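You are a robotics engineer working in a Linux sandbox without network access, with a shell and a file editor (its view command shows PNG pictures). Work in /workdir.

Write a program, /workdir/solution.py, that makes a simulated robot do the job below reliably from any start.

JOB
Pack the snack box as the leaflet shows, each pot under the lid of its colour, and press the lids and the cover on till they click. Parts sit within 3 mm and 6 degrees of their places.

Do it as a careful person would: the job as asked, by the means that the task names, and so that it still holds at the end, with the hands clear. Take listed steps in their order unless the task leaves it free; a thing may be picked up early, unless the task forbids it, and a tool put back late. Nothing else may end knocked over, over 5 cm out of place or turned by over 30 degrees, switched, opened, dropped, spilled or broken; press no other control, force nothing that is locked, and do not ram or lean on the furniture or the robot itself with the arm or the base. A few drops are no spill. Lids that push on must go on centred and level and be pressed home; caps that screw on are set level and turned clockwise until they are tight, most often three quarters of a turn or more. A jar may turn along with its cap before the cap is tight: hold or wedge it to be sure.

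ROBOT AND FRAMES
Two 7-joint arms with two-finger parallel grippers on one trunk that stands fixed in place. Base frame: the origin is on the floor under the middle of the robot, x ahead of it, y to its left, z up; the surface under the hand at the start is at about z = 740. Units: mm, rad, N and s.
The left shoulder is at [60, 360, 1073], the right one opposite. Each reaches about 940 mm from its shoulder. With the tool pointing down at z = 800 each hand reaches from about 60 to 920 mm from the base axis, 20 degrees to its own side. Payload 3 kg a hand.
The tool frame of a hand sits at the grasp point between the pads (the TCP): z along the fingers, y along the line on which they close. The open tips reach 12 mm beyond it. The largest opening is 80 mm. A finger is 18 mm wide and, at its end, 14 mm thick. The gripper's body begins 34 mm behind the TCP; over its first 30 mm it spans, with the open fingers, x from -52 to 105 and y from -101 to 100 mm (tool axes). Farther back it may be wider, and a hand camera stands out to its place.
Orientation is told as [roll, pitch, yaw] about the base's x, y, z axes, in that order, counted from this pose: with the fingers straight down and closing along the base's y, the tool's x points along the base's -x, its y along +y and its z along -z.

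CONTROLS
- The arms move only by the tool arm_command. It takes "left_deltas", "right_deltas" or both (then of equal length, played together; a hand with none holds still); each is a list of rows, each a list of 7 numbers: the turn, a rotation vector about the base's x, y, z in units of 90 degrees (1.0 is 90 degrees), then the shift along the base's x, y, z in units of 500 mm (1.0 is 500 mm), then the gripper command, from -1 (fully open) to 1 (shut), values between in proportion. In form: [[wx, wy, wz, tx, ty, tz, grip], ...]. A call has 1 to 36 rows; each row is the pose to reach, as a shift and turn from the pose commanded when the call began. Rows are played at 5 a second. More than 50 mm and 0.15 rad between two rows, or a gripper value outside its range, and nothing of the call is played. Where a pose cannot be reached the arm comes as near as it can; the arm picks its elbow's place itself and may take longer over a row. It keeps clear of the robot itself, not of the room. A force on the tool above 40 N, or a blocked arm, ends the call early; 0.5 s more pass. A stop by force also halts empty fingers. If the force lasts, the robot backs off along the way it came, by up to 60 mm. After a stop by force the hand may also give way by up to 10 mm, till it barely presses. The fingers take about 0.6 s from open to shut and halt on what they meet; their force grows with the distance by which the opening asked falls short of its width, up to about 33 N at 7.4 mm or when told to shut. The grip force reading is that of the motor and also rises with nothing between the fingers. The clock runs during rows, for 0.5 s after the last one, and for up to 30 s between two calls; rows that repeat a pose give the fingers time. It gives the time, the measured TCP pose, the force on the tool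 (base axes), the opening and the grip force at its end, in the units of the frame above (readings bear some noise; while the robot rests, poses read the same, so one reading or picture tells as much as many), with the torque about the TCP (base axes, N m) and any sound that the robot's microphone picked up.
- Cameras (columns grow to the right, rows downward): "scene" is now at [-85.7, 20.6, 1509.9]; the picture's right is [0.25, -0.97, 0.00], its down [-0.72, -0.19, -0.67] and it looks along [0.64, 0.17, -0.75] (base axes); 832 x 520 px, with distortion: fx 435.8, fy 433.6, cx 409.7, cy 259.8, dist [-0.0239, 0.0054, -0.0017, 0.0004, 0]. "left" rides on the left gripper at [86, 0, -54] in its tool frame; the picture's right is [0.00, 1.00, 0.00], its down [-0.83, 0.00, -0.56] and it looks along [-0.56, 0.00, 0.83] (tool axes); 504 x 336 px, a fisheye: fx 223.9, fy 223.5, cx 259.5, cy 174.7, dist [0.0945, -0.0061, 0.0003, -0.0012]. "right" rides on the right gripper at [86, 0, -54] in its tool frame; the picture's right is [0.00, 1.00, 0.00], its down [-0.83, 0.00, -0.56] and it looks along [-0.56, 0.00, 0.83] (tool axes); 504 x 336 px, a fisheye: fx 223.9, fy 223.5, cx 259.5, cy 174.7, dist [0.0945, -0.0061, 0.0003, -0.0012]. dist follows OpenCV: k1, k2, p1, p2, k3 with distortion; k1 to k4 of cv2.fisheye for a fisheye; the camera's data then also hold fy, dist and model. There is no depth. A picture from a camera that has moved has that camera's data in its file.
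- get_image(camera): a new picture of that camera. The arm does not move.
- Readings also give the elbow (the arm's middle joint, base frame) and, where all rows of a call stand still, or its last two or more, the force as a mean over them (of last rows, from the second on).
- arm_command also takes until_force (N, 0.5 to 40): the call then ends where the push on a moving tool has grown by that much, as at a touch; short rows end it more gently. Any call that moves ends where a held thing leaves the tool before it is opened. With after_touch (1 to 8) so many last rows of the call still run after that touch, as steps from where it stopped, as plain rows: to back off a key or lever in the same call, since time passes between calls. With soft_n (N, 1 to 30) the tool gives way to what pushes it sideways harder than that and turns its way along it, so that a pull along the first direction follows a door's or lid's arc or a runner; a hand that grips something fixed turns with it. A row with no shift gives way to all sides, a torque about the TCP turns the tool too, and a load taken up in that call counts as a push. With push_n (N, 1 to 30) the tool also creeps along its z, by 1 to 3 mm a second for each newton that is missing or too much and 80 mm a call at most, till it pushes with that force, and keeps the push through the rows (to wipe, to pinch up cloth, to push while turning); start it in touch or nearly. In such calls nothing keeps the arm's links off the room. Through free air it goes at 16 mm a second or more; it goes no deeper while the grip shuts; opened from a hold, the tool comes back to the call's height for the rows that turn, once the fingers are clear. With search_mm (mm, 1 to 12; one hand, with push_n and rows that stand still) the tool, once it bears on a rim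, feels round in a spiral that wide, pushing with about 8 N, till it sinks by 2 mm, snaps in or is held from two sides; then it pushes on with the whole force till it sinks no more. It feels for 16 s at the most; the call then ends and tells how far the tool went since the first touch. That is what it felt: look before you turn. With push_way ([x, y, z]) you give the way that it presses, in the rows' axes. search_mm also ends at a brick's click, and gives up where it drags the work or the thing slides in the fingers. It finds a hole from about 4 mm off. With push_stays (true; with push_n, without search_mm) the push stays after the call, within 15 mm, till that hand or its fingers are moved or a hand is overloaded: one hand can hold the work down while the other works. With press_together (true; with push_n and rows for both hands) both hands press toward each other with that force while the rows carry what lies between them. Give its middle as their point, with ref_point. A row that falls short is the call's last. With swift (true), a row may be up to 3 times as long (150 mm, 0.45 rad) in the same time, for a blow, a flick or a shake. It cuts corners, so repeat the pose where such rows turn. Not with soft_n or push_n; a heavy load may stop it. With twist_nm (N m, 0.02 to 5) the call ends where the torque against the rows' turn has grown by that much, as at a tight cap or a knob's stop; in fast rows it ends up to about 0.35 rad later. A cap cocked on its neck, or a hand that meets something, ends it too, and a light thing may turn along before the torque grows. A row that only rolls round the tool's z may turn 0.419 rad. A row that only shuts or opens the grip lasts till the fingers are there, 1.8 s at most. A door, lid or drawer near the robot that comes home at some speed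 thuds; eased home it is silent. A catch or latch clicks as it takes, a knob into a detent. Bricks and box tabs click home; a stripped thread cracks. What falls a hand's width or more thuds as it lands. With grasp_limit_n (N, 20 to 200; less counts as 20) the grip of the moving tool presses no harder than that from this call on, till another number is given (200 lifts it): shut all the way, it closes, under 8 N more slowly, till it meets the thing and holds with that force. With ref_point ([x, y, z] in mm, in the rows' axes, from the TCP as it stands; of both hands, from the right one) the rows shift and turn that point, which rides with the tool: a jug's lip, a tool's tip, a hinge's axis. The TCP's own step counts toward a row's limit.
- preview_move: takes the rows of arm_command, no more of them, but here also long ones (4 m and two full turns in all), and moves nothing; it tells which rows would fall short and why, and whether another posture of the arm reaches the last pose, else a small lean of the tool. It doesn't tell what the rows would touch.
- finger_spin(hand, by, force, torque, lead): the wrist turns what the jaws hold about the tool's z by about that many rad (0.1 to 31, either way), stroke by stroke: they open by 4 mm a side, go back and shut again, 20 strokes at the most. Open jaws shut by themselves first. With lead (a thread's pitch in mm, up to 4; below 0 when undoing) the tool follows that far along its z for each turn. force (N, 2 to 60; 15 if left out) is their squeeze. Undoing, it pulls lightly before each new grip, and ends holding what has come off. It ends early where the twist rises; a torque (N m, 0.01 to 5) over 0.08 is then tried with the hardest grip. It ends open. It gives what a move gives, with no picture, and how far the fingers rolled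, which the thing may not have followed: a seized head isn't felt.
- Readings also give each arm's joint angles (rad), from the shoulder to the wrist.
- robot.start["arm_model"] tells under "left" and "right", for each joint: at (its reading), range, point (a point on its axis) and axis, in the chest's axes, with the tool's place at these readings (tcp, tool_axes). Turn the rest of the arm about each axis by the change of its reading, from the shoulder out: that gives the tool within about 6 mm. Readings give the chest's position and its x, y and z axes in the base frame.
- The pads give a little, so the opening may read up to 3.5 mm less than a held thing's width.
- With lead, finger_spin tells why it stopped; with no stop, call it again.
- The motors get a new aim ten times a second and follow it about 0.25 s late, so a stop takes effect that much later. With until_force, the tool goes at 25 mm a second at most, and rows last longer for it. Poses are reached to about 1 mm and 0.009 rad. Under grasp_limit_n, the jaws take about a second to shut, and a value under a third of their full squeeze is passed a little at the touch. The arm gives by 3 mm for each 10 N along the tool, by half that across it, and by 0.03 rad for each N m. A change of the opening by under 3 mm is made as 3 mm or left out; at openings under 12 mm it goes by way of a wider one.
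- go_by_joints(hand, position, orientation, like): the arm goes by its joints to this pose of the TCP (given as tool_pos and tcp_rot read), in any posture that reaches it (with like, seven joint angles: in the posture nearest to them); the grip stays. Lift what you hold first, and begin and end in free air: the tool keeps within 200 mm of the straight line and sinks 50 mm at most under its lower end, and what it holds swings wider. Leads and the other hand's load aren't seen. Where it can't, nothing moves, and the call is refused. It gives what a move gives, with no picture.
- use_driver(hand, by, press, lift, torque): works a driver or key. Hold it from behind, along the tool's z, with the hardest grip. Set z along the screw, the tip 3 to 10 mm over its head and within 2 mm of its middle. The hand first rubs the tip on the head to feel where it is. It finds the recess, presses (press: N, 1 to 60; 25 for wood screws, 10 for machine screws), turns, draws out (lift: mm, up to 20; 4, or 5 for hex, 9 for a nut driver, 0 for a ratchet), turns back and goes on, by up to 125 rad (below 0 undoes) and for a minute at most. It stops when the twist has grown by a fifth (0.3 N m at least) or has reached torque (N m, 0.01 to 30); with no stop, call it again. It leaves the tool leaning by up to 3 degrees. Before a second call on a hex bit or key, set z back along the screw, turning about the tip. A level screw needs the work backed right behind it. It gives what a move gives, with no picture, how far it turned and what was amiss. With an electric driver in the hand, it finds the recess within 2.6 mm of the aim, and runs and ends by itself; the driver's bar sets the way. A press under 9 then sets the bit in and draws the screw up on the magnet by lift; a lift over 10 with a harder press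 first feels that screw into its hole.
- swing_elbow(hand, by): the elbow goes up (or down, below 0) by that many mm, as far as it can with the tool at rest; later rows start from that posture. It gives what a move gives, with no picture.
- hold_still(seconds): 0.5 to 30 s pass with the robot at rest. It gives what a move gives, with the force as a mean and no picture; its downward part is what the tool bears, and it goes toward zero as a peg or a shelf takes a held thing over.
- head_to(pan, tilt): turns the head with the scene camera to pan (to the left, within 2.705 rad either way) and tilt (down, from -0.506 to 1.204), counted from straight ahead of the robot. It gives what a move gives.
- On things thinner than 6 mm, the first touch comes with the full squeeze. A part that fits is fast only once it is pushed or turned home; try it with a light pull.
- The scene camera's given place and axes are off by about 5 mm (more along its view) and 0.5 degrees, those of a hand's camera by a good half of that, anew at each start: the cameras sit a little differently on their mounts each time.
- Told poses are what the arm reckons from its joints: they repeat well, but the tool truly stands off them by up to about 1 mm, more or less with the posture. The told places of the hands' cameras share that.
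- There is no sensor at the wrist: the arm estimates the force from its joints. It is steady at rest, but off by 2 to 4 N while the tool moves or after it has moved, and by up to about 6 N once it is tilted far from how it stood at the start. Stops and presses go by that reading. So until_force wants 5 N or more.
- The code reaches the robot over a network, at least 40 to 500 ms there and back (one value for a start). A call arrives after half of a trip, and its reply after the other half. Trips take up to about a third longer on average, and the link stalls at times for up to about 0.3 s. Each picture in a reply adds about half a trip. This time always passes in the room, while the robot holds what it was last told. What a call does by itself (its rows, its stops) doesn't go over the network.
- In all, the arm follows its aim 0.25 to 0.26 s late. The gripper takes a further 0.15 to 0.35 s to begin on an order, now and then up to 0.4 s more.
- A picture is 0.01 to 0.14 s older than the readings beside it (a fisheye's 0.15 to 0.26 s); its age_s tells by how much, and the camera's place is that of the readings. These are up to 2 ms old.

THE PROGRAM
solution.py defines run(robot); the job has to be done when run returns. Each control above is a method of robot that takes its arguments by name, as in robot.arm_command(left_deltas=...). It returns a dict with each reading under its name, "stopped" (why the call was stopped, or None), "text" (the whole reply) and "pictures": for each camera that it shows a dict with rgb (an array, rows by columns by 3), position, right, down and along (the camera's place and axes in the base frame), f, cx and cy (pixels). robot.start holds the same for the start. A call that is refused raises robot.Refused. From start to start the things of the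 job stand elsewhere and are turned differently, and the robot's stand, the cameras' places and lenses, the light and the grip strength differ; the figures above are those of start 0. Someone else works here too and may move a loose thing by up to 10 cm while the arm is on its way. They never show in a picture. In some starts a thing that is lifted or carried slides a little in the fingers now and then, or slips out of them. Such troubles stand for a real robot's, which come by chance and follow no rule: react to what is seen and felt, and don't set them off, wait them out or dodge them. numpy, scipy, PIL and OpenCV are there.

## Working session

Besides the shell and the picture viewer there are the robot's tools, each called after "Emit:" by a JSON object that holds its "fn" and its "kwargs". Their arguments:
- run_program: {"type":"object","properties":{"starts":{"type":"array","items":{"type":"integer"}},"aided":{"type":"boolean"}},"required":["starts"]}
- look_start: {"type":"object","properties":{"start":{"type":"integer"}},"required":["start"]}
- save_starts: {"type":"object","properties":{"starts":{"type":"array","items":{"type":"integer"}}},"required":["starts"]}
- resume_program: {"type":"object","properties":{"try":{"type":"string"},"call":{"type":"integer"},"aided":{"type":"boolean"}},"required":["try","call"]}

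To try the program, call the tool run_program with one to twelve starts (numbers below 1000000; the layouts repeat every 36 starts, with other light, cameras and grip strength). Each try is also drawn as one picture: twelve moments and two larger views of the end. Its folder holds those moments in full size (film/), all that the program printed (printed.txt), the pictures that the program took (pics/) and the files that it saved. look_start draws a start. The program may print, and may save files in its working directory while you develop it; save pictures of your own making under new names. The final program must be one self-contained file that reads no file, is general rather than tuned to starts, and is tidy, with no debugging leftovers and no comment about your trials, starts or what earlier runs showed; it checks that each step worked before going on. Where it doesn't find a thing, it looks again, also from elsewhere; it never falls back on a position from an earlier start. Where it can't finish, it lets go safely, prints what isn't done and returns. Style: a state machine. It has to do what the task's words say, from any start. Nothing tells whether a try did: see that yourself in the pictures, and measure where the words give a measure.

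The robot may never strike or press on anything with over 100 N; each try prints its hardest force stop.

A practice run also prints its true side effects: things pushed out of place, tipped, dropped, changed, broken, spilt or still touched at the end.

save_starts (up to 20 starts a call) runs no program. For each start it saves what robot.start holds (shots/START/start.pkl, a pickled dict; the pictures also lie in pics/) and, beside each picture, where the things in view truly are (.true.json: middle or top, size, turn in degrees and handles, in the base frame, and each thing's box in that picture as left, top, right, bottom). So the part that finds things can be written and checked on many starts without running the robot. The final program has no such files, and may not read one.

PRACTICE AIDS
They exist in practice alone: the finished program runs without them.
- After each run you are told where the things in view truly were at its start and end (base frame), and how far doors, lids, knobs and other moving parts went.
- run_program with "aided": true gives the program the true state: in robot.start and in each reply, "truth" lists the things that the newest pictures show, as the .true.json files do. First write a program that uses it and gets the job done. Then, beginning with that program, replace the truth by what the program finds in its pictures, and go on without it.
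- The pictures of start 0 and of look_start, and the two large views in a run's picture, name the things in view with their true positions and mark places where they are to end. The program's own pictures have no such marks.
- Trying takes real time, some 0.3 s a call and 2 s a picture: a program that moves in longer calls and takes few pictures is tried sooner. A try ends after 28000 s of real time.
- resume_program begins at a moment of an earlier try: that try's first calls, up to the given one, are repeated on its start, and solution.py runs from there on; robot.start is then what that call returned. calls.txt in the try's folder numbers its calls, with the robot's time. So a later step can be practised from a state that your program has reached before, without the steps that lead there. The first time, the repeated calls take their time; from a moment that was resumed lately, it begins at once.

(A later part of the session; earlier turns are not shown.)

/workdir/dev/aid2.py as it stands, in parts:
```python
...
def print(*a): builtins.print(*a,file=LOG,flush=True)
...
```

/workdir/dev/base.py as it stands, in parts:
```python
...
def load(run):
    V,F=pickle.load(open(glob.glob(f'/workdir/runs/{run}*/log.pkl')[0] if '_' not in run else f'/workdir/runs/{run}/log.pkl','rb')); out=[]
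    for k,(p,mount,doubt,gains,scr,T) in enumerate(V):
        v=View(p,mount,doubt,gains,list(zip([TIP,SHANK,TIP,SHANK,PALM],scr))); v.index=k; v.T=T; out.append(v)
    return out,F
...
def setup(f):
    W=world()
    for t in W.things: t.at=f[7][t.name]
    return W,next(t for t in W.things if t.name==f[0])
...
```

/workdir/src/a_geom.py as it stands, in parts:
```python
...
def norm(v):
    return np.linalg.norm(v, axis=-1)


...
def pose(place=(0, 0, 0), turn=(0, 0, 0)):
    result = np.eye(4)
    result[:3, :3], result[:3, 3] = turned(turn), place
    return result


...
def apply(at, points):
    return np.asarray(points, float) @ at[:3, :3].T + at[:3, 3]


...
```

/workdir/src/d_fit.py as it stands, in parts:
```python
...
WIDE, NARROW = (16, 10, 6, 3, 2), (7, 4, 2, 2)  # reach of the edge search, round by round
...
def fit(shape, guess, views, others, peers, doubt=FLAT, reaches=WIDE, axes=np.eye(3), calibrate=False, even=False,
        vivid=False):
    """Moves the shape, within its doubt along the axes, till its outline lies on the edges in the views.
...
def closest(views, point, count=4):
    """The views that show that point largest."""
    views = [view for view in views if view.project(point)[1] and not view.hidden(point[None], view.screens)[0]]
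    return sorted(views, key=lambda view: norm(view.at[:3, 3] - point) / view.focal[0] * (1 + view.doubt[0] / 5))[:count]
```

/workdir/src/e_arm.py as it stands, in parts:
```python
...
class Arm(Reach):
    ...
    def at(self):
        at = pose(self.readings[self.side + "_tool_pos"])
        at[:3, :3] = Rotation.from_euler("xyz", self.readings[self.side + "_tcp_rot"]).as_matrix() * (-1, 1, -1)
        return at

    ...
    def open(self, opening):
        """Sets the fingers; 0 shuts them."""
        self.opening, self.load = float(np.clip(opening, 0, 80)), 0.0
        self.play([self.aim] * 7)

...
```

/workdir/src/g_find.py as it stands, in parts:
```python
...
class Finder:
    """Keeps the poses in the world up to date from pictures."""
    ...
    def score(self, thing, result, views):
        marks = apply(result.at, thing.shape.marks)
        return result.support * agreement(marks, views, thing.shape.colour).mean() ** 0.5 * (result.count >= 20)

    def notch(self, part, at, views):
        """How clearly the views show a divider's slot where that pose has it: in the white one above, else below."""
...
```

```bash
cd /workdir && f=runs/027_start0/log.txt; a=$(grep -n "^HANDOVER yellow" $f | head -1 | cut -d: -f1); sed -n "${a},$((a+34))p" $f | cut -c1-135 | uniq; grep -B7 -A1 "#507 " $f | cut -c1-150; echo; tail -22 runs/027_start30/log.txt | cut -c1-170; grep "locate white" runs/027_start32/log.txt | cut -c1-150
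```

```text
HANDOVER yellow divider left #213 t446
    #214 l 19 d [-183.2 -207.7 159.1] -> [479.5 -0.0 960.3] F [1.2 1.6 0.7] w 28.5 J [-0.1 0.2 0.9]  
    preview {}
    #216 l 23 d [-22.1 13.1 -19.3] -> [457.7 13.4 940.5] F [1.7 0.5 2.0] w 28.5 J [-0.4 0.2 0.9]  
    #217 l 3 d [-0.9 0.5 -0.8] -> [456.7 13.5 940.2] F [0.8 2.3 3.4] w 28.5 J [-0.2 0.2 0.7]  
    preview {}
    #219 r 17 d [100.7 473.3 2.5] -> [499.7 -46.6 1001.7] F [-0.9 -1.1 0.2] w 18.1 J [2.0 -0.8 -1.5]  
   fit yellow divider v[75] s0.56 n96 moved [-2.4 1.0 3.8] err [-2.2 -1.3 0.5] yaw -2.8 tilt 82/63 
    #221 r 4 d [2.3 5.4 -6.8] -> [502.3 -40.7 995.7] F [0.5 -2.5 1.4] w 18.1 J [2.1 -1.0 -1.6]  
    #222 r 10 d [0.1 26.4 -14.1] -> [502.8 -15.0 981.4] F [-0.1 -1.4 1.5] w 18.1 J [2.2 -1.0 -1.6]  
    #223 r 7 d [0.0 0.0 0.0] -> [502.7 -15.5 981.8] F [-0.9 -2.2 3.9] w 8.9 J [2.2 -1.0 -1.6]  
RECOVER yellow divider left #223 t467
    #224 r 7 d [0.0 0.0 0.0] -> [502.6 -15.3 980.9] F [-0.5 -0.8 1.0] w 79.9 J [2.2 -1.0 -1.6]  
    #225 r 18 d [-102.7 -504.9 18.7] -> [399.5 -519.4 999.6] F [0.2 -1.2 1.1] w 79.9 J [0.3 -0.6 -0.8]  
    #226 l 8 d [0.0 0.0 50.0] -> [456.6 13.3 989.8] F [1.4 -0.8 1.3] w 28.5 J [-1.1 0.3 1.6]  
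HANDOVER yellow divider left #226 t476
    #227 l 24 d [86.8 265.6 15.3] -> [544.1 279.3 1005.3] F [-0.6 -0.7 0.0] w 28.5 J [-1.9 0.3 2.0]  
    #228 l 10 d [26.3 80.8 4.7] -> [570.2 360.3 1009.9] F [0.0 -0.6 -0.5] w 28.5 J [-2.0 0.1 2.0]  
   REFUSED go_by_joints it found no way there; nothing moved
    #239 l 22 d [-90.3 -360.2 -49.9] -> [479.6 -0.4 959.9] F [0.9 1.2 -1.7] w 28.5 J [-1.7 -0.2 2.4]  
    preview {'left hand would fall short': 'row 23, 24 (row 23: joint 3, 7 at its end (1 is at the shoulder); short by 3.0 mm and 0.07 
    preview {}
    #242 l 23 d [-16.4 14.7 -21.6] -> [463.4 14.4 938.8] F [2.1 0.9 2.8] w 28.5 J [-1.3 -0.3 1.9]  
    #243 l 4 d [-1.4 1.3 -2.0] -> [461.3 15.6 937.1] F [2.8 1.1 2.0] w 28.5 J [-1.3 -0.4 1.8]  
    preview {}
    #245 r 17 d [90.5 468.8 1.2] -> [490.0 -50.6 1001.0] F [0.0 -2.1 1.5] w 18.1 J [2.0 -1.0 -1.6]  
   fit yellow divider v[76] s0.22 n105 moved [-1.5 1.0 0.1] err [-1.6 0.9 -0.7] yaw -0.1 tilt 89/79 
    #247 r 3 d [1.1 8.4 -3.7] -> [491.5 -43.0 997.2] F [0.5 -2.6 0.9] w 18.1 J [2.1 -1.0 -1.6]  
   fit spoon v[150] s1.00 n127 moved [0.3 0.3 0.2] err [-0.6 0.5 -0.1] yaw 0.4 tilt 0/0 
   fit spoon v[150] s0.99 n129 moved [-0.0 0.4 0.9] err [-0.9 0.5 0.6] yaw 0.4 tilt 0/0 
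   fit spoon v[150] s1.00 n129 moved [-0.3 0.4 1.1] err [-1.1 0.5 0.8] yaw 0.4 tilt 1/0 
   fit box v[150] s0.97 n195 moved [0.4 -0.9 0.4] err [0.1 0.2 -0.2] yaw 0.5 tilt 0/0 
    #505 l 5 d [0.1 -1.4 -23.9] -> [592.1 150.4 798.6] F [0.7 0.6 0.1] w 12.9 J [0.5 0.5 -0.1]  
    #506 l 17 d [0.1 -0.0 -23.0] -> [592.6 150.1 781.9] F [1.0 0.5 1.9] w 12.9 J [0.5 0.6 -0.1] STOP row 14 the force on the tool changed b 
  LOW -0.5
    #507 l 7 d [0.0 0.0 0.0] -> [592.6 150.1 781.9] F [1.5 -0.1 0.4] w 18.1 J [0.5 0.6 -0.1] STOP row 1  the force on the tool passed it {'stops so fa
    #508 l 7 d [0.0 0.0 40.0] -> [592.2 150.4 822.1] F [1.0 1.2 -0.8] w 18.1 J [0.5 0.5 -0.2]  {'stops so far': '1, the hardest at 40 N'}

  pick STAGE left c27 lean29 slack252 open61 [-44.7 0.0 16.9]
APPROACH spoon left #394 t842
    #395 l 10 d [6.4 28.3 4.8] -> [496.1 240.1 844.3] F [-1.1 0.3 -3.0] w 60.3 J [0.5 0.3 -0.1]  
   fit spoon v[121] s0.97 n75 moved [-0.7 0.6 0.0] err [0.3 0.1 -0.0] yaw -0.2 tilt 1/0 
GRASP spoon left #396 t845
    #397 l 3 d [-1.1 0.6 -9.9] -> [494.4 240.2 834.6] F [0.2 2.1 -2.2] w 60.3 J [0.5 0.4 -0.1]  
    #398 l 12 d [0.0 0.1 -50.0] -> [495.0 240.4 784.5] F [0.1 2.2 -1.0] w 60.3 J [0.4 0.5 -0.1]  
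  LOW -0.2
   fit spoon v[122] s0.98 n54 moved [0.1 0.4 0.0] err [0.4 0.5 -0.0] yaw 0.1 tilt 1/0 
    #400 l 3 d [-0.3 0.4 0.1] -> [494.7 240.5 784.5] F [0.2 1.7 -1.6] w 60.3 J [0.5 0.5 -0.1]  
    #401 l 7 d [0.0 0.0 0.0] -> [494.8 240.0 786.6] F [2.4 -0.7 2.0] w 20.9 J [0.5 0.5 -0.1]  
    #402 l 7 d [0.0 0.0 0.0] -> [494.7 239.9 786.7] F [-1.7 0.1 -1.6] w 60.7 J [0.5 0.5 -0.1]  
    #403 l 7 d [0.0 0.0 40.0] -> [493.8 241.2 824.9] F [1.0 2.2 -3.9] w 60.7 J [0.4 0.4 -0.1]  
FIND spoon left #403 t858
    #404 l 20 d [-43.4 -96.8 117.9] -> [451.3 144.1 942.6] F [-1.5 1.4 -2.0] w 60.7 J [0.6 -0.1 -0.1]  
    #406 l 15 d [-21.8 75.9 0.0] -> [429.2 219.7 942.5] F [1.0 0.6 -2.0] w 60.7 J [0.7 -0.3 -0.3]  
    #408 l 15 d [67.2 41.1 0.1] -> [496.2 261.1 942.6] F [1.8 0.0 -2.7] w 60.7 J [0.7 -0.1 -0.5]  
   locate spoon True  [0.54 0.27 0.45 0.32 0.34] err [16.7 12.2 -28.0] yaw 1.9 tilt 0/0 0s
PLAN spoon left #409 t870
FINISH spoon left #409 t870
    #410 l 18 d [-96.1 258.8 57.3] -> [400.0 520.2 1000.2] F [1.4 1.7 -1.2] w 60.7 J [0.1 -0.5 -0.5]  
real 709 cpu 45
   locate white divider False tumbled [0.00 0.00 0.00 0.00 0.00 0.00 0.00 0.00 0.00 0.00 0.00 0.00 0.00 0.00 0.00 0.00 0.00 0.00 0.00 0.00]  2s
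   locate white divider True tumbled [0.43 0.40 0.48 0.00 0.00 0.00 0.43 0.44 0.44 0.44 0.46 0.46 0.41 0.40 0.00 0.51 0.44 0.51 0.42 0.17] err [256.0 
   locate white divider False tumbled [0.00 0.00 0.00 0.00 0.00 0.00 0.00 0.00 0.00 0.00 0.00 0.00 0.00 0.00 0.00 0.00 0.00 0.00 0.00 0.00 0.39]  3s
   locate white divider True tumbled [0.51 0.37 0.55 0.64 0.45 0.42 0.43 0.49 0.51 0.62 0.61 0.48 0.52 0.39 0.62 0.00 0.64 0.37 0.51 0.39] err [255.4 
   locate white divider False tumbled [0.00 0.00 0.00 0.00 0.00 0.00 0.00 0.00 0.00 0.00 0.00 0.00 0.00 0.00 0.00 0.00 0.00 0.00 0.00 0.00 0.00]  2s
```

```bash
cd /workdir && cat > solution.py <<'EOF'
import numpy as np
def run(robot):
    s = robot.start; h = 'left'
    S = np.array([0,0,0,2.3,0,0.85,0])
    J = np.array(s[h + '_joint angles']); print(J, s['left_elbow'])
    def go(pos, like):
        try:
            r = robot.go_by_joints(hand=h, position=pos, orientation=[0,0,0], like=list(map(float, like)))
            print(' ok', pos, np.round(like, 1), r[h + '_joint angles'], r['t']); return np.array(r[h + '_joint angles'])
        except robot.Refused as e: print(' refused', pos, np.round(like, 1))
    for pos in ([570,360,1010], [570,360,1060], [620,360,1010], [520,360,1010], [570, 460, 1010]):
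        for sh in (1, 0.5, 0.2):
            K = go(pos, J + sh * (S - J))
            if K is not None: J = K; break
        if abs(J[2]) < 0.5: break
EOF
for f in runs/02[1-7]*/log.txt; do grep -A12 "^INSERT spoon" $f | grep -A1 LOW | grep " 7 d \[0.0 0.0 0.0\]" | sed 's/.*F \[\([^]]*\)\] w \([0-9.]*\).*/\1 \2/' ; done | awk '{printf "%.0f ", sqrt($1*$1+$2*$2)}'
```

```text
0 1 1 1 2 1 2 1 0 1 1 3 2 2 0 1 3 2 1 1 1 1 
```

Emit:
{"fn": "resume_program", "kwargs": {"try": "027_start0", "call": 228}}

```text
start 0: the program ran to its end; ended at 489 s after 7 calls; force stops 0; side effects: sb short is still touched; picture: runs/028_start0/film.png
truly, at the start (base frame, mm): teal snack box middle [617.0, 211.0, 757.0], turned -94.0 degrees; white divider middle [751.0, 222.0, 759.0], turned -84.0 degrees; yellow divider middle [795.0, 227.0, 759.0], turned -84.0 degrees; ice pack middle [808.0, 382.0, 763.0], turned 19.0 degrees; green toddler spoon middle [904.0, 605.0, 746.0], turned -136.0 degrees; orange toddler fork middle [800.0, 585.0, 746.0], turned -173.0 degrees; red snack pot middle [705.0, -218.0, 762.0], turned 54.0 degrees; green snack pot middle [832.0, -81.0, 762.0], turned 99.0 degrees; yellow snack pot middle [824.0, 77.0, 762.0], turned 81.0 degrees; purple snack pot middle [474.0, 62.0, 762.0], turned -39.0 degrees; red pot lid middle [478.0, 153.0, 745.0], turned -178.0 degrees; green pot lid middle [818.0, -249.0, 745.0], turned -178.0 degrees; yellow pot lid middle [704.0, -32.0, 745.0], turned -115.0 degrees; purple pot lid middle [510.0, -201.0, 745.0], turned -136.0 degrees; snack box cover middle [593.0, 460.0, 776.0], turned -172.0 degrees; small drainer middle [773.0, 224.0, 746.0], turned -84.0 degrees
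truly, at the end (base frame, mm): teal snack box middle [612.0, 213.0, 757.0], turned -95.0 degrees; white divider middle [616.0, 262.0, 759.0], turned 85.0 degrees; yellow divider middle [570.0, 360.0, 1011.0], turned 0.0 degrees; ice pack middle [808.0, 382.0, 763.0], turned 19.0 degrees; green toddler spoon middle [904.0, 605.0, 746.0], turned -136.0 degrees; orange toddler fork middle [800.0, 585.0, 746.0], turned -173.0 degrees; red snack pot middle [705.0, -218.0, 762.0], turned 54.0 degrees; green snack pot middle [832.0, -81.0, 762.0], turned 99.0 degrees; yellow snack pot middle [824.0, 77.0, 762.0], turned 81.0 degrees; purple snack pot middle [474.0, 62.0, 762.0], turned -39.0 degrees; red pot lid middle [478.0, 153.0, 745.0], turned -178.0 degrees; green pot lid middle [818.0, -249.0, 745.0], turned -178.0 degrees; yellow pot lid middle [704.0, -32.0, 745.0], turned -115.0 degrees; purple pot lid middle [510.0, -201.0, 745.0], turned -136.0 degrees; snack box cover middle [593.0, 460.0, 776.0], turned -172.0 degrees; small drainer middle [773.0, 224.0, 746.0], turned -84.0 degrees
[-2.019  0.087  2.03   2.283 -0.103  0.899  0.075] [130.9, 383.9, 1390.9]
 refused [570, 360, 1010] [0.  0.  0.  2.3 0.  0.8 0. ]
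 refused [570, 360, 1010] [-1.   0.   1.   2.3 -0.1  0.9  0. ]
 ok [570, 360, 1010] [-1.6  0.1  1.6  2.3 -0.1  0.9  0.1] [-1.805, 0.155, 1.824, 2.279, -0.194, 0.909, 0.14] 485.5
 refused [570, 360, 1060] [0.  0.  0.  2.3 0.  0.8 0. ]
 refused [570, 360, 1060] [-0.9  0.1  0.9  2.3 -0.1  0.9  0.1]
 refused [570, 360, 1060] [-1.4  0.1  1.5  2.3 -0.2  0.9  0.1]
 ok [620, 360, 1010] [0.  0.  0.  2.3 0.  0.8 0. ] [-0.042, 0.101, 0.042, 2.107, -0.007, 0.932, 0.002] 489.3
```

```bash
cd /workdir && cat > dev/t25.py <<'EOF'
exec(open('/workdir/dev/base.py').read())
for run in sorted(glob.glob('/workdir/runs/02[367]*')):
    run=run.split('/')[-1]; V,F=load(run); out=[]
    fs=[f for f in F if f[0]=='white divider']
    sets=[(fs[0],fs[0][1])]
    q=[f for f in fs if f[6]]
    if q:
        k=min(min(f[1]) for f in q if f[1]); sets.append((q[0],[k,k+1,k+2]))
    for f,idx in sets:
        W,t=setup(f); fd=Finder(W); vs=[V[i] for i in idx]; y=W.parts[1]
        if y.at is None: continue
        T={}
        for v in V[:max(idx)+1]: T.update(v.T)
        for side in (1,-1):
            W.drainer.at=y.at@pose((0,21.75*side,-4)); g=y.at@pose(43.5*side*Y); close=closest(vs,apply(g,t.shape.middle))
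            if not close: continue
            r=fd.fit(t,g,close,(2,2,0.3,0.002,0.002,0.02),NARROW); t.at=r.at
            there=norm(t.middle-T['white divider']['centre'])<5
            out.append('%s%.2f/%.1f'%('*'*int(there),fd.score(t,r,close),fd.notch(t,r.at,close)))
        out.append('|')
    print(run,' '.join(out))
EOF
python3 dev/t25.py
```

```text
023_start0 0.00/0.3 *0.73/3.7 | 0.00/0.2 0.03/0.4 |
023_start12 0.00/0.6 *0.92/10.9 |
023_start17 0.00/0.9 *0.86/10.9 | 0.00/0.6 0.06/0.8 |
023_start24 0.00/0.6 *0.91/9.1 | 0.00/0.2 0.03/0.6 |
023_start28 0.00/0.4 *0.83/9.8 | 0.00/0.3 0.04/0.9 |
023_start9 0.00/0.3 *0.88/12.8 | 0.00/0.4 0.03/0.5 |
026_start0 0.00/0.3 *0.75/3.3 | 0.00/0.2 0.06/0.4 |
026_start12 0.00/0.6 *0.93/11.1 |
026_start17 0.00/0.8 *0.79/6.4 | 0.01/0.6 0.07/1.0 |
026_start24 0.00/0.6 *0.92/9.9 | 0.00/0.1 0.02/0.5 |
026_start30 *0.70/10.2 0.00/0.1 | 0.02/0.7 0.00/0.3 |
026_start31 0.00/0.5 *0.70/11.5 | 0.00/0.2 0.01/0.4 |
027_start0 0.00/0.3 *0.76/3.1 | 0.00/0.2 0.03/0.4 |
027_start30 *0.68/10.4 0.00/0.1 | 0.02/0.6 0.00/0.4 |
027_start31 0.00/0.6 *0.70/12.3 | 0.00/0.2 0.00/0.8 |
027_start32 0.01/1.0 *0.75/15.3 | 0.00/0.7 *0.95/6.7 |
027_start33 0.00/0.5 *0.94/13.3 |
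027_start34 0.02/1.5 *0.92/8.1 | 0.12/2.4 0.02/1.1 |
```

```bash
cd /workdir && cat > dev/t26.py <<'EOF'
import re,glob,collections
S=collections.defaultdict(list)
for f in sorted(glob.glob('/workdir/runs/02[1-7]*/log.txt')):
    st=None; last={}
    for l in open(f):
        if l[0]!=' ': st=l.split()[0]; last={}
        m=re.match(r'   fit (.*?) v\[.*?\] s(\S+) n(\d+).*tilt \d+/(\d+)',l)
        if m and st in('CHECK','INSPECT') and m[1]!='box' and m[1] not in last:
            last[m[1]]=1; t=int(m[4]); k=m[1].split()[-1]
            S[st,k].append((float(m[2]),int(m[3]),t))
for k,v in sorted(S.items()):
    v.sort(); print(k,len(v),' '.join('%.2f/%d%s'%(s,n,'' if t<3 else '(t%d)'%t) for s,n,t in v[:12]),'| odd:',' '.join('%.2f(t%d)'%(s,t) for s,n,t in v[12:] if t>2))
EOF
python3 dev/t26.py
```

```text
('CHECK', 'cover') 16 0.00/0 0.00/0 0.97/227 0.99/224 0.99/225 0.99/226 0.99/229 1.00/10 1.00/223 1.00/224 1.00/225 1.00/226 | odd: 
('CHECK', 'divider') 53 0.47/211(t8) 0.48/206(t9) 0.52/225(t171) 0.58/216(t10) 0.73/176 0.82/210 0.82/217 0.86/217 0.87/227 0.88/227 0.88/242 0.89/205 | odd: 
('CHECK', 'fork') 30 0.57/249(t90) 0.57/251(t90) 0.57/252(t90) 0.58/252(t90) 0.58/253(t90) 0.59/243(t90) 0.59/246(t90) 0.60/241(t90) 0.75/301 0.77/298 0.77/303 0.79/252 | odd: 0.86(t180) 0.86(t180) 0.87(t180) 0.87(t180) 0.87(t180)
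('CHECK', 'lid') 103 0.74/222 0.76/196 0.78/230 0.80/202 0.81/218 0.81/226 0.81/230 0.81/231 0.82/181 0.82/235 0.84/231 0.85/174 | odd: 
('CHECK', 'pack') 22 0.82/160 0.91/161 0.96/156 0.97/158 0.98/156 0.98/160(t180) 0.98/169(t180) 0.99/158 0.99/159 0.99/160 0.99/162 0.99/169(t180) | odd: 1.00(t180)
('CHECK', 'pot') 73 0.68/195 0.69/153 0.69/193 0.71/124 0.72/194 0.72/198 0.74/193 0.74/194 0.74/196 0.75/193 0.75/195 0.75/199 | odd: 
('CHECK', 'spoon') 22 0.75/194(t180) 0.75/195(t180) 0.78/207(t180) 0.80/207(t180) 0.87/205 0.88/204 0.88/204 0.88/205 0.89/205 0.89/206 0.90/195 0.91/195 | odd: 
('INSPECT', 'divider') 32 0.79/285 0.79/311 0.80/310 0.81/311 0.82/310 0.82/311 0.82/320 0.84/325 0.85/250 0.85/323 0.86/317 0.87/296 | odd: 
('INSPECT', 'fork') 51 0.43/415(t90) 0.47/414(t90) 0.49/417(t90) 0.50/416(t90) 0.50/418(t90) 0.52/417(t90) 0.52/421(t90) 0.53/416(t90) 0.53/416(t90) 0.53/417(t90) 0.55/404(t90) 0.69/388 | odd: 0.79(t180) 0.79(t180) 0.80(t180) 0.81(t180) 0.82(t180) 0.82(t180) 0.83(t180) 0.84(t180) 0.85(t180)
('INSPECT', 'lid') 123 0.00/0 0.00/0 0.78/327 0.78/329 0.79/24 0.82/315 0.82/323 0.83/259 0.83/277 0.83/283 0.84/314 0.84/314 | odd: 
('INSPECT', 'pack') 42 0.86/185 0.87/184 0.87/188 0.88/186 0.88/187 0.88/190 0.89/189 0.89/198(t180) 0.90/180 0.90/184 0.90/191 0.91/189 | odd: 0.91(t180) 0.94(t180) 0.94(t180) 0.94(t180) 0.95(t180) 0.95(t180) 0.96(t180)
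('INSPECT', 'pot') 39 0.68/287 0.75/288 0.77/260 0.77/273 0.77/290 0.78/277 0.78/290 0.78/307 0.79/260 0.79/292 0.80/246 0.80/286 | odd: 
('INSPECT', 'spoon') 55 0.61/264(t180) 0.72/273(t180) 0.73/244(t180) 0.73/263 0.76/310(t180) 0.78/278 0.79/247(t180) 0.79/277 0.79/277 0.80/246 0.81/241 0.81/242 | odd: 
```

```bash
cd /workdir; wc -l src/*.py; cat src/h_job.py
```

```text
  170 src/a_geom.py
  173 src/b_parts.py
  174 src/c_view.py
  154 src/d_fit.py
  224 src/e_arm.py
  312 src/f_plan.py
  156 src/g_find.py
  518 src/h_job.py
 1881 total


# ---------------------------------------------------------------- the job

State = Enum("State", "SURVEY NEXT FIND PLAN APPROACH GRASP DRAG FEEL STAGE HANDOVER NUDGE "
                      "CARRY INSERT PRESS CHECK INSPECT RECOVER FINISH")
POSTS = {"left": [(430, 480), (720, 480), (720, 170), (430, 170)],
         "right": [(430, -340), (720, -340), (720, -60), (430, -60)]}
RETRIES = [(0, 0), (0, 1.3), (0, -1.3), (1.5, 1.3), (-1.5, -1.3)]
RUB = [(2.5, 0), (-2.5, 0), (0, 0), (0, 2), (0, -2), (0, 0)]
MOST_TRIES = 16


class Blocked(Exception):
    """The arm met something where the way seemed free."""


class Stuck(Exception):
    """The job can't be finished."""


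class Job:
    """The state machine: each state is the method of its name and returns the next state."""

    def __init__(self, robot):
        self.robot = robot
        readings = dict(robot.start)
        self.arms = [Arm(robot, side, readings) for side in POSTS]
        self.world = World(self.arms)
        self.finder = Finder(self.world)
        self.arm = self.arms[0]     # the arm at work; the other one is parked
        self.part = self.world.parts[0]
        self.pick = None
        self.held = None            # the tool's pose in the frame of the part that it holds
        self.hint = None            # where a lost part was last
        self.inspector = None       # the arm that has looked over the full box
        self.shaken = False         # something went wrong that may have shifted what is packed
        self.mishaps = []           # the states that were broken off

    def run(self):
        state = State.SURVEY
        while state is not State.FINISH:
            try:
                state = getattr(self, state.name.lower())()
            except (Dropped, Blocked, self.robot.Refused):
                self.mishaps.append(state)
                state = State.RECOVER if len(self.mishaps) < 2 * MOST_TRIES else State.FINISH
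            except Stuck as reason:
                print("Giving up:", reason)
                state = State.FINISH
        self.finish()

    # ---- moving and looking

    def cross(self, goal):
        """Goes over all things to the goal. False if the arm falls short of it."""
        arm = self.arm
        points = hand_skin(max(arm.width, arm.opening))
        if arm.load:
            points = np.vstack([points, apply(inverse(self.held), self.part.shape.skin)])
        if not arm.move(*self.world.route(arm, arm.at, goal, points), step=22 if arm.load else 40) and not arm.short:
            raise Blocked
        return not arm.short

    def travel(self, goal, needed=True):
        """Goes to the goal, by way of home if the arm has to be unwound."""
        arm = self.arm
        for _ in range(2):
            if arm.wound and (self.cross(arm.home) or arm.at[2, 3] > 900):
                arm.unwind()
            if self.cross(goal):
                return
        if needed:
            raise Blocked

    def use(self, arm):
        if arm is not self.arm:
            self.travel(self.arm.park)
            self.arm = arm

    def use_nearest(self, place):
        self.use(min(self.arms, key=lambda arm: norm(arm.shoulder - place) - 100 * (arm is self.arm)))

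    def lower(self, goal, beyond=0, step=2.5, feel=7):
        """Goes down to the goal and beyond, or till it touches. Gives how far above the goal it is then."""
        self.arm.move(raised(goal, -beyond), step=step, feel=feel)
        return (self.arm.at - goal)[2, 3]

    def ease_in(self, goal, seat):
        """Lowers the part into its seat; where it catches, rubs it lightly to and fro, so that it drops in."""
        arm = self.arm
        for rubs_left in (4, 3, 2, 1, 0):
            height = self.lower(goal, 7, step=1.6)
            goal = pose(level((arm.aim - goal)[:3, 3])) @ goal
            if height < 10 and self.part.kind is DIVIDER:
                return self.lower(goal, 14, feel=16) < 6
            if height < 10 or self.part.kind.entry < 10:
                return True
            if rubs_left:
                arm.move(*[pose(seat[:3, :3] @ (*way, -0.7)) @ arm.aim for way in RUB], step=0.7)
        return False

    def centre(self, seat):
        """Draws a pot to the middle of its cell by the lid that has been set on it."""
        middle = self.world.box.at @ self.part.seat
        self.arm.shift(level((middle - seat)[:3, 3]) + 1.5 * Z, step=1)
        return middle

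    def set_down(self, at):
        """Takes the part to that pose on the table. False if it touches too early."""
        self.travel(raised(at @ self.held, 25))
        return self.lower(at @ self.held, 8) < 6

    def let_go(self, opening):
        self.arm.open(opening)
        self.arm.shift(40 * Z)

    def look_round(self, target, distance, yaws):
        """Pictures of the target from several sides, as far as the arm gets there."""
        arm, views = self.arm, []
        outward = heading(target - arm.shoulder)
        for yaw in sorted(yaws, reverse=bool(arm.twist(arm.at) > 0)):
            for back, up in itertools.product((0, 40, 80, 130, 200, 300), (0, 50)):
                at = pose(up * Z - back * bearing(outward)) @ arm.facing(target, distance, outward + yaw)
                if arm.slack(at) > 10 and self.world.gap(apply(at, hand_skin(80))) > 20:
                    self.travel(at, needed=False)
                    views.append(arm.look())
                    break
        return views

    def sweep(self, yaw=0.0):
        """Pictures of this arm's side of the table."""
        views = []
        for x, y in POSTS[self.arm.side]:
            self.travel(pose((x, y, 950), yaw * Z) @ DOWN, needed=False)
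            views.append(self.arm.look())
        return views

    def head_views(self):
        views = []
        for pan in (-0.3, 0.5, 0.1):
            self.robot.head_to(pan=pan, tilt=0.8)
            views.append(View(self.robot.get_image(camera="scene")["pictures"]["scene"], np.eye(4), (5, 0.009)))
        return views

    def calibrate(self):
        """Finds from pictures of the box how this arm's camera truly sits on its mount."""
        arm, box = self.arm, self.world.box
        views = (self.look_round(box.middle, 260, (-1.5, 0, 1.5))
                 + self.look_round(box.middle, 185, (-1.5, -0.5, 1.5)))
        for view in views:
            view.doubt = np.repeat((0.4, 0.002), 3)
        result = self.finder.fit(box, box.at, views, reaches=(24,) + WIDE + (2,), calibrate=True)
        if result.good:
            box.at = result.at
            arm.mount, arm.doubt = arm.mount @ result.mount, (0.4, 0.002)
            for view, camera in zip(views, result.cameras):
                view.at = camera
        return views if result.good else []

    def glance(self, reaches):
        """Measures the part under the hand."""
        part, views = self.part, [self.arm.look()]
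        if part.clicked and reaches is WIDE:
            self.finder.anchor(views)
        doubt = EDGE_ON if part.kind is DIVIDER and abs(part.at[2, 2]) > 0.9 else FLAT
        return self.finder.refit(part, views, doubt, reaches)

    def lose(self):
        """The part isn't quite where it was thought to be."""
        if self.part.clicked:
            return State.CHECK
        self.hint, self.part.at, self.part.packed = self.part.middle, None, False
        return State.FIND

    def find_box(self):
        box = self.world.box
        if not self.finder.locate_box(self.look_round(box.middle, 300, (-1.2, 0, 1.2)) + self.head_views()):
            raise Stuck("the box can't be found")

    # ---- the states

    def survey(self):
        """Finds the leaflet and the box, calibrates both hand cameras and looks over the whole table."""
        world = self.world
        views = [View(picture, np.eye(4), (5, 0.009)) for picture in self.robot.start["pictures"].values()]
        for arm in self.arms:
            arm.move(arm.park, step=45)
        for more in (list, self.head_views, self.sweep):
            views += more()
            if world.leaflet.at is None:
                world.leaflet.at = find_leaflet(views)
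            if self.finder.locate_box(views) and world.leaflet.at is not None:
                break
        if world.box.at is None:
            raise Stuck("the box can't be found")
        views = []
        for arm in self.arms[::-1]:
            self.use(arm)
            seen = self.calibrate()
            if not seen:
                self.find_box()
                seen = self.calibrate()
            views += seen + self.sweep()
        world.box.at = max((world.box.at @ spin for spin in spins(2)), key=lambda at: bay_contrast(at, views))
        if world.leaflet.at is not None:
            self.finder.refit(world.leaflet, views, (10, 10, 0.3, 0.002, 0.002, 0.05), NARROW)
        self.finder.locate_all(views)
        if any(part.at is None for part in world.parts):
            for arm in self.arms:
                self.use(arm)
                views += self.sweep(-0.9 * arm.sign)
            self.finder.locate_all(views)
        return State.NEXT

    def next(self):
        """Takes up the first part on the leaflet that isn't packed."""
        self.part = next((part for part in self.world.parts if not part.packed), None)
        self.hint = None
        if self.part is None:
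            return State.FINISH
        return State.FIND if self.part.at is None else State.PLAN

    def find(self):
        """Looks for the part round where it was, then all over the table, and for any way that it may lie."""
        part, views = self.part, []
        for yaw in (None, 0, -0.9):
            if yaw is not None:
                for arm in (self.arm, self.world.other(self.arm)):
                    self.use(arm)
                    views += self.sweep(yaw * arm.sign)
            elif self.hint is not None:
                views += self.look_round(self.hint, 270, (-1.3, 0, 1.3))
            self.finder.search(part, views, self.hint if yaw is None else None)
            if part.at is not None and part.tumbled:
                near = part.middle
                self.use_nearest(near)
                self.finder.locate(part, self.look_round(near, 190, (-1.4, 0, 1.4)), near)
            if part.at is not None:
                return State.PLAN
        raise Stuck(f"the {part.name} can't be found")

    def plan(self):
        """Chooses the arm and the grasp."""
        part = self.part
        if self.shaken and self.world.uppermost():
            self.use_nearest(self.world.box.middle)
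            return State.INSPECT
        part.tries += 1
        pick = self.world.pick(part) if part.tries <= MOST_TRIES else None
        if pick is None:
            if part.clicked != part.kind.clicks or self.world.misfit(part) > 2:
                raise Stuck(f"the {part.name} can't be put in its place")
            part.packed, part.tries = True, MOST_TRIES
            return State.NEXT
        self.pick = pick
        self.use(self.pick.arm)
        if part.kind is COVER and pick.aim is Aim.PACK and self.inspector is not self.arm:
            return State.INSPECT
        return State.APPROACH

    def approach(self):
        """Goes over the part and makes sure that it is still there."""
        arm, part = self.arm, self.part
        arm.opening = self.pick.opening
        planned = part.at @ self.pick.grasp.tool
        self.travel(raised(planned, 60))
        if not self.glance(WIDE).good:
            return self.lose()
        if norm((part.at @ self.pick.grasp.tool - planned)[:3, 3]) > 5:
            return State.PLAN
        return {Aim.DRAG: State.DRAG, Aim.FEEL: State.FEEL}.get(self.pick.aim, State.GRASP)

    def grasp(self):
        """Brings the fingers round the part, looks once more, shuts them and checks the width."""
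        arm, part, grasp = self.arm, self.part, self.pick.grasp
        goal = part.at @ grasp.tool
        arm.move(raised(goal, 50))
        landed = self.lower(goal, step=5) > 2 and self.lower(goal) > 2
        if landed or self.glance(NARROW).absent:
            part.bumps += [goal] * int(landed)
            arm.shift(60 * Z)
            return self.lose()
        goal = part.at @ grasp.tool
        arm.move(goal, step=10)
        self.held = grasp.held @ pose((inverse(goal) @ arm.at)[:3, 3] * (1, 0, 1))
        arm.open(0)
        if not grasp.width - min(5, grasp.width / 2) < arm.width < grasp.width + 3:
            self.let_go(self.pick.opening)
            return self.lose()
        arm.load = arm.width
        if part.kind is not COVER:
            self.inspector = None
        if part.clicked:
            return State.NUDGE
        part.at, part.bumps = None, []
        arm.shift(20 * Z, step=6)
        return {Aim.PACK: State.CARRY, Aim.STAGE: State.STAGE, Aim.PASS: State.HANDOVER}[self.pick.aim]

    def drag(self):
        """Draws a part that no grasp gets at nearer, or into the open, under the fingertips."""
        arm, part = self.arm, self.part
        goal = part.at @ self.pick.grasp.tool
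        way = self.world.drag_way(part, arm, goal)
        arm.move(raised(goal, 15))
        height = self.lower(goal, 14, step=2)
        if height > 2:      # it rests on something, which may come along
            way = 40 * unit(way)
        if height < 8:
            arm.move(raised(arm.at, -1.5), pose(way - 1.5 * Z) @ arm.at, step=5, feel=18)
            part.at = pose(level((arm.at - goal)[:3, 3])) @ part.at
        arm.shift(50 * Z)
        return self.lose()

    def feel(self):
        """Touches the middle of a lid that has fallen: upside down, it is hollow."""
        arm, part = self.arm, self.part
        goal = part.at @ self.pick.grasp.tool
        arm.move(raised(goal, 15))
        hollow = self.lower(goal, 6, step=1.6) < -4.5
        arm.shift(50 * Z)
        if hollow == (part.at[2, 2] > 0):
            part.at = part.at @ part.shape.over
        part.tumbled, part.unsure = hollow, False
        return State.PLAN

    def stage(self):
        """Sets the part down upright where it is easy to pack; elsewhere if something unseen lies there."""
        arm, part = self.arm, self.part
        at = self.world.staging(part, arm, self.held)
        if at is None:
            return State.HANDOVER
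        if not self.set_down(at):
            second = self.world.staging(part, arm, self.held, at[:3, 3])
            if second is not None:
                at = second
                arm.shift(30 * Z)
                self.set_down(at)
        self.let_go(arm.load + 18)
        part.at, part.tumbled = at, part.kind is DIVIDER
        return self.lose()

    def handover(self):
        """The other hand takes the part in mid-air, with a grasp that is good for packing."""
        world, part, giver = self.world, self.part, self.arm
        taker = world.other(giver)
        part.tries += 1
        grasp = world.partner(part, taker, self.held, giver.load) if part.tries <= MOST_TRIES else None
        self.travel(giver.middle)
        for at in world.meetings(giver, self.held, grasp.held)[:20] if grasp else ():
            goal = at @ grasp.held
            if giver.reaches(at @ self.held) and giver.move(at @ self.held, step=25) and taker.reaches(backed(goal, 90), goal):
                break
        else:
            raise Stuck(f"the {part.name} can't be turned upright")
        taker.opening = grasp.openings[1]
        if not taker.move(backed(goal, 90), backed(goal, 40)):
            raise Blocked
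        part.at = giver.at @ inverse(self.held)
        self.finder.refit(part, [taker.look()], (3, 3, 3, 0.05, 0.05, 0.05), screens=hand_solids(giver.at, giver.width))
        goal, part.at = part.at @ grasp.held, None
        taker.move(backed(goal, 30))
        taker.move(goal, step=4, feel=8)
        taker.open(0)
        if abs(taker.width - grasp.width) > min(5, grasp.width / 2):
            raise Blocked
        giver.open(giver.load + 14)
        taker.load, self.held, self.arm = taker.width, grasp.held, taker
        giver.withdraw()
        taker.move(taker.middle, step=25)
        return State.CARRY if part.kind is DIVIDER else State.STAGE

    def nudge(self):
        """Shifts a closed pot to the middle of its cell."""
        arm, part = self.arm, self.part
        goal = self.world.seat(part) @ pose(turn=heading((inverse(self.world.seat(part)) @ part.at)[:3, 0]) * Z) @ self.held
        arm.shift(3 * Z)
        arm.move(raised(goal, 3), step=10)
        self.lower(goal, 5)
        self.let_go(part.kind.release)
        part.at = self.world.seat(part)
        return State.CHECK

    def carry(self):
        """Takes the part over its seat."""
        part = self.part
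        twin = self.world.seating(part, self.arm, self.held)[1]
        if twin is None:
            return State.STAGE
        self.held = twin @ self.held
        self.travel(raised(self.world.seat(part) @ self.held, part.kind.hover))
        return State.INSERT

    def insert(self):
        """Aims by a picture of the part over the box and lowers it; where it catches, lifts it and aims anew."""
        world, arm, part, kind = self.world, self.arm, self.part, self.part.kind
        arm.clicked = False
        gripped, doubts = self.held, (HELD, SAGGED, SWUNG)
        for offset in RETRIES:
            view = arm.look()
            self.held, sure = self.finder.in_hand(part, gripped, view, doubts)
            if SAGGED in doubts:
                gripped, doubts = self.held, (HELD, TIPPED, SWUNG)
            if sure < (0.72 if kind is DIVIDER and part.tries < 3 else 0.25):
                break
            load = [(solid, view.tool @ inverse(self.held)) for solid in part.shape.bulk]
            if kind is not COVER and not self.finder.anchor([view], load):
                self.find_box()
                return State.CARRY
            if part.base:
                below = self.finder.refit(part.base, [view], BELOW if kind is LID else FIXED, NARROW, load)
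                if below.absent and part.tries < 4:
                    break
            seat = world.seat(part)
            goal = seat @ pose((*offset, 0)) @ self.held
            arm.move(raised(goal, kind.entry + 8), step=10)
            if self.ease_in(goal, seat):
                if kind is LID:
                    seat = self.centre(seat)
                self.let_go(kind.release)
                part.at, part.tumbled = seat, False
                return State.PRESS if kind.clicks else State.CHECK
            arm.shift((raised(goal, kind.hover) - arm.at)[2, 3] * Z)
        self.shaken = True
        return State.STAGE

    def press(self):
        """Presses on the middle with the shut fingertips, step by step till it clicks."""
        arm, part = self.arm, self.part
        if not arm.clicked:
            goal = pose(apply(part.at, part.shape.top) + 12 * Z - arm.at[:3, 3]) @ arm.at
            inward = unit(level(arm.shoulder - goal[:3, 3]))
            arm.open(0)
            arm.move(raised(goal, 10), step=10)
            self.lower(goal, 5, step=2)
            start, pushed = arm.force[2], np.zeros(3)
            for _ in range(12):
                depth = 2.5 if arm.force[2] - start < 30 else 6
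                step = depth * (0.25 * inward - Z) + 0.5 * level((goal - arm.at)[:3, 3])
                if arm.clicked or not arm.shift(step):
                    break
                pushed += step
            arm.move(pose(-pushed) @ arm.at, pose(40 * Z - pushed) @ arm.at, step=6)
        part.clicked = arm.clicked
        return State.CHECK

    def check(self):
        """Measures the part in the box from two sides."""
        world, arm, part = self.world, self.arm, self.part
        views = []
        for turn in (0, -1.3 * np.sign(arm.twist(arm.at))):
            place = level(arm.at[:3, 3]) + (apply(part.at, part.shape.top)[2] + 60) * Z
            self.travel(arm.nearer(arm.posed(place, -Z, arm.twist(arm.at) + turn)), needed=False)
            views.append(arm.look())
        if part.kind is not COVER and not self.finder.anchor(views):
            self.find_box()
        if not self.finder.in_box(part, views):
            part.tumbled, part.clicked, self.shaken = True, False, True
            return self.lose()
        part.packed = part.clicked == part.kind.clicks and (part.kind is COVER or self.sits(part, 0.6))
        if part.kind is LID and part.clicked:
            part.base.at = raised(part.at, -37)
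        return State.NEXT

    def sits(self, part, share):
        """Whether the part is within that share of its limits; more is let pass the more tries it has taken.
        An open pot may be farther off, since it is centred once it has its lid."""
        share = 2 if part.tries >= MOST_TRIES else 1 if part.tries >= 5 else share
        return self.world.misfit(part) < max(share, 1.3 * (part.kind is POT))

    def inspect(self):
        """After trouble, and before the cover hides them: checks that the packed parts haven't shifted."""
        world = self.world
        views = self.look_round(world.box.middle + 20 * Z, 190, (-1.4, 0, 1.4))
        if not self.finder.anchor(views):
            self.find_box()
        for part in world.uppermost():
            part.packed = self.finder.in_box(part, views) and self.sits(part, 0.8)
        self.inspector, self.shaken = self.arm, False
        return State.NEXT

    def recover(self):
        """After a drop or a bump: rises, and goes on with what is in the hand or looks for it."""
        arm, part, other = self.arm, self.part, self.world.other(self.arm)
        where, self.shaken = arm.at[:3, 3], True
        if norm((other.at - other.park)[:3, 3]) > 20:
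            other.open(80)
            other.withdraw()
        arm.shift(50 * Z)
        if arm.load:
            return self.mishaps[-1] if self.mishaps[-1] in (State.STAGE, State.HANDOVER) else State.CARRY
        if self.pick is None:
            return State.SURVEY
        arm.open(80)
        if part.at is not None:
            return self.lose()
        self.hint, part.tumbled = level(where) + (TABLE + 15) * Z, True
        return State.FIND

    def finish(self):
        """Sets down what is in the hand, takes the hands clear and tells what isn't done."""
        arm = self.arm
        try:
            if arm.load:
                at = self.world.staging(self.part, arm, self.held)
                if at is not None:
                    self.travel(raised(at @ self.held, 25))
                self.lower(raised(arm.at, TABLE - arm.at[2, 3]))
                self.let_go(arm.load + 12)
            self.travel(arm.park)
        except (Dropped, Blocked, self.robot.Refused):
            print("The hand couldn't be parked.")
        left = [part.name for part in self.world.parts if not part.packed or self.world.misfit(part) > 1]
        print("Not in place: " + ", ".join(left) if left else "The box is packed and closed.")


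def run(robot):
    Job(robot).run()
```

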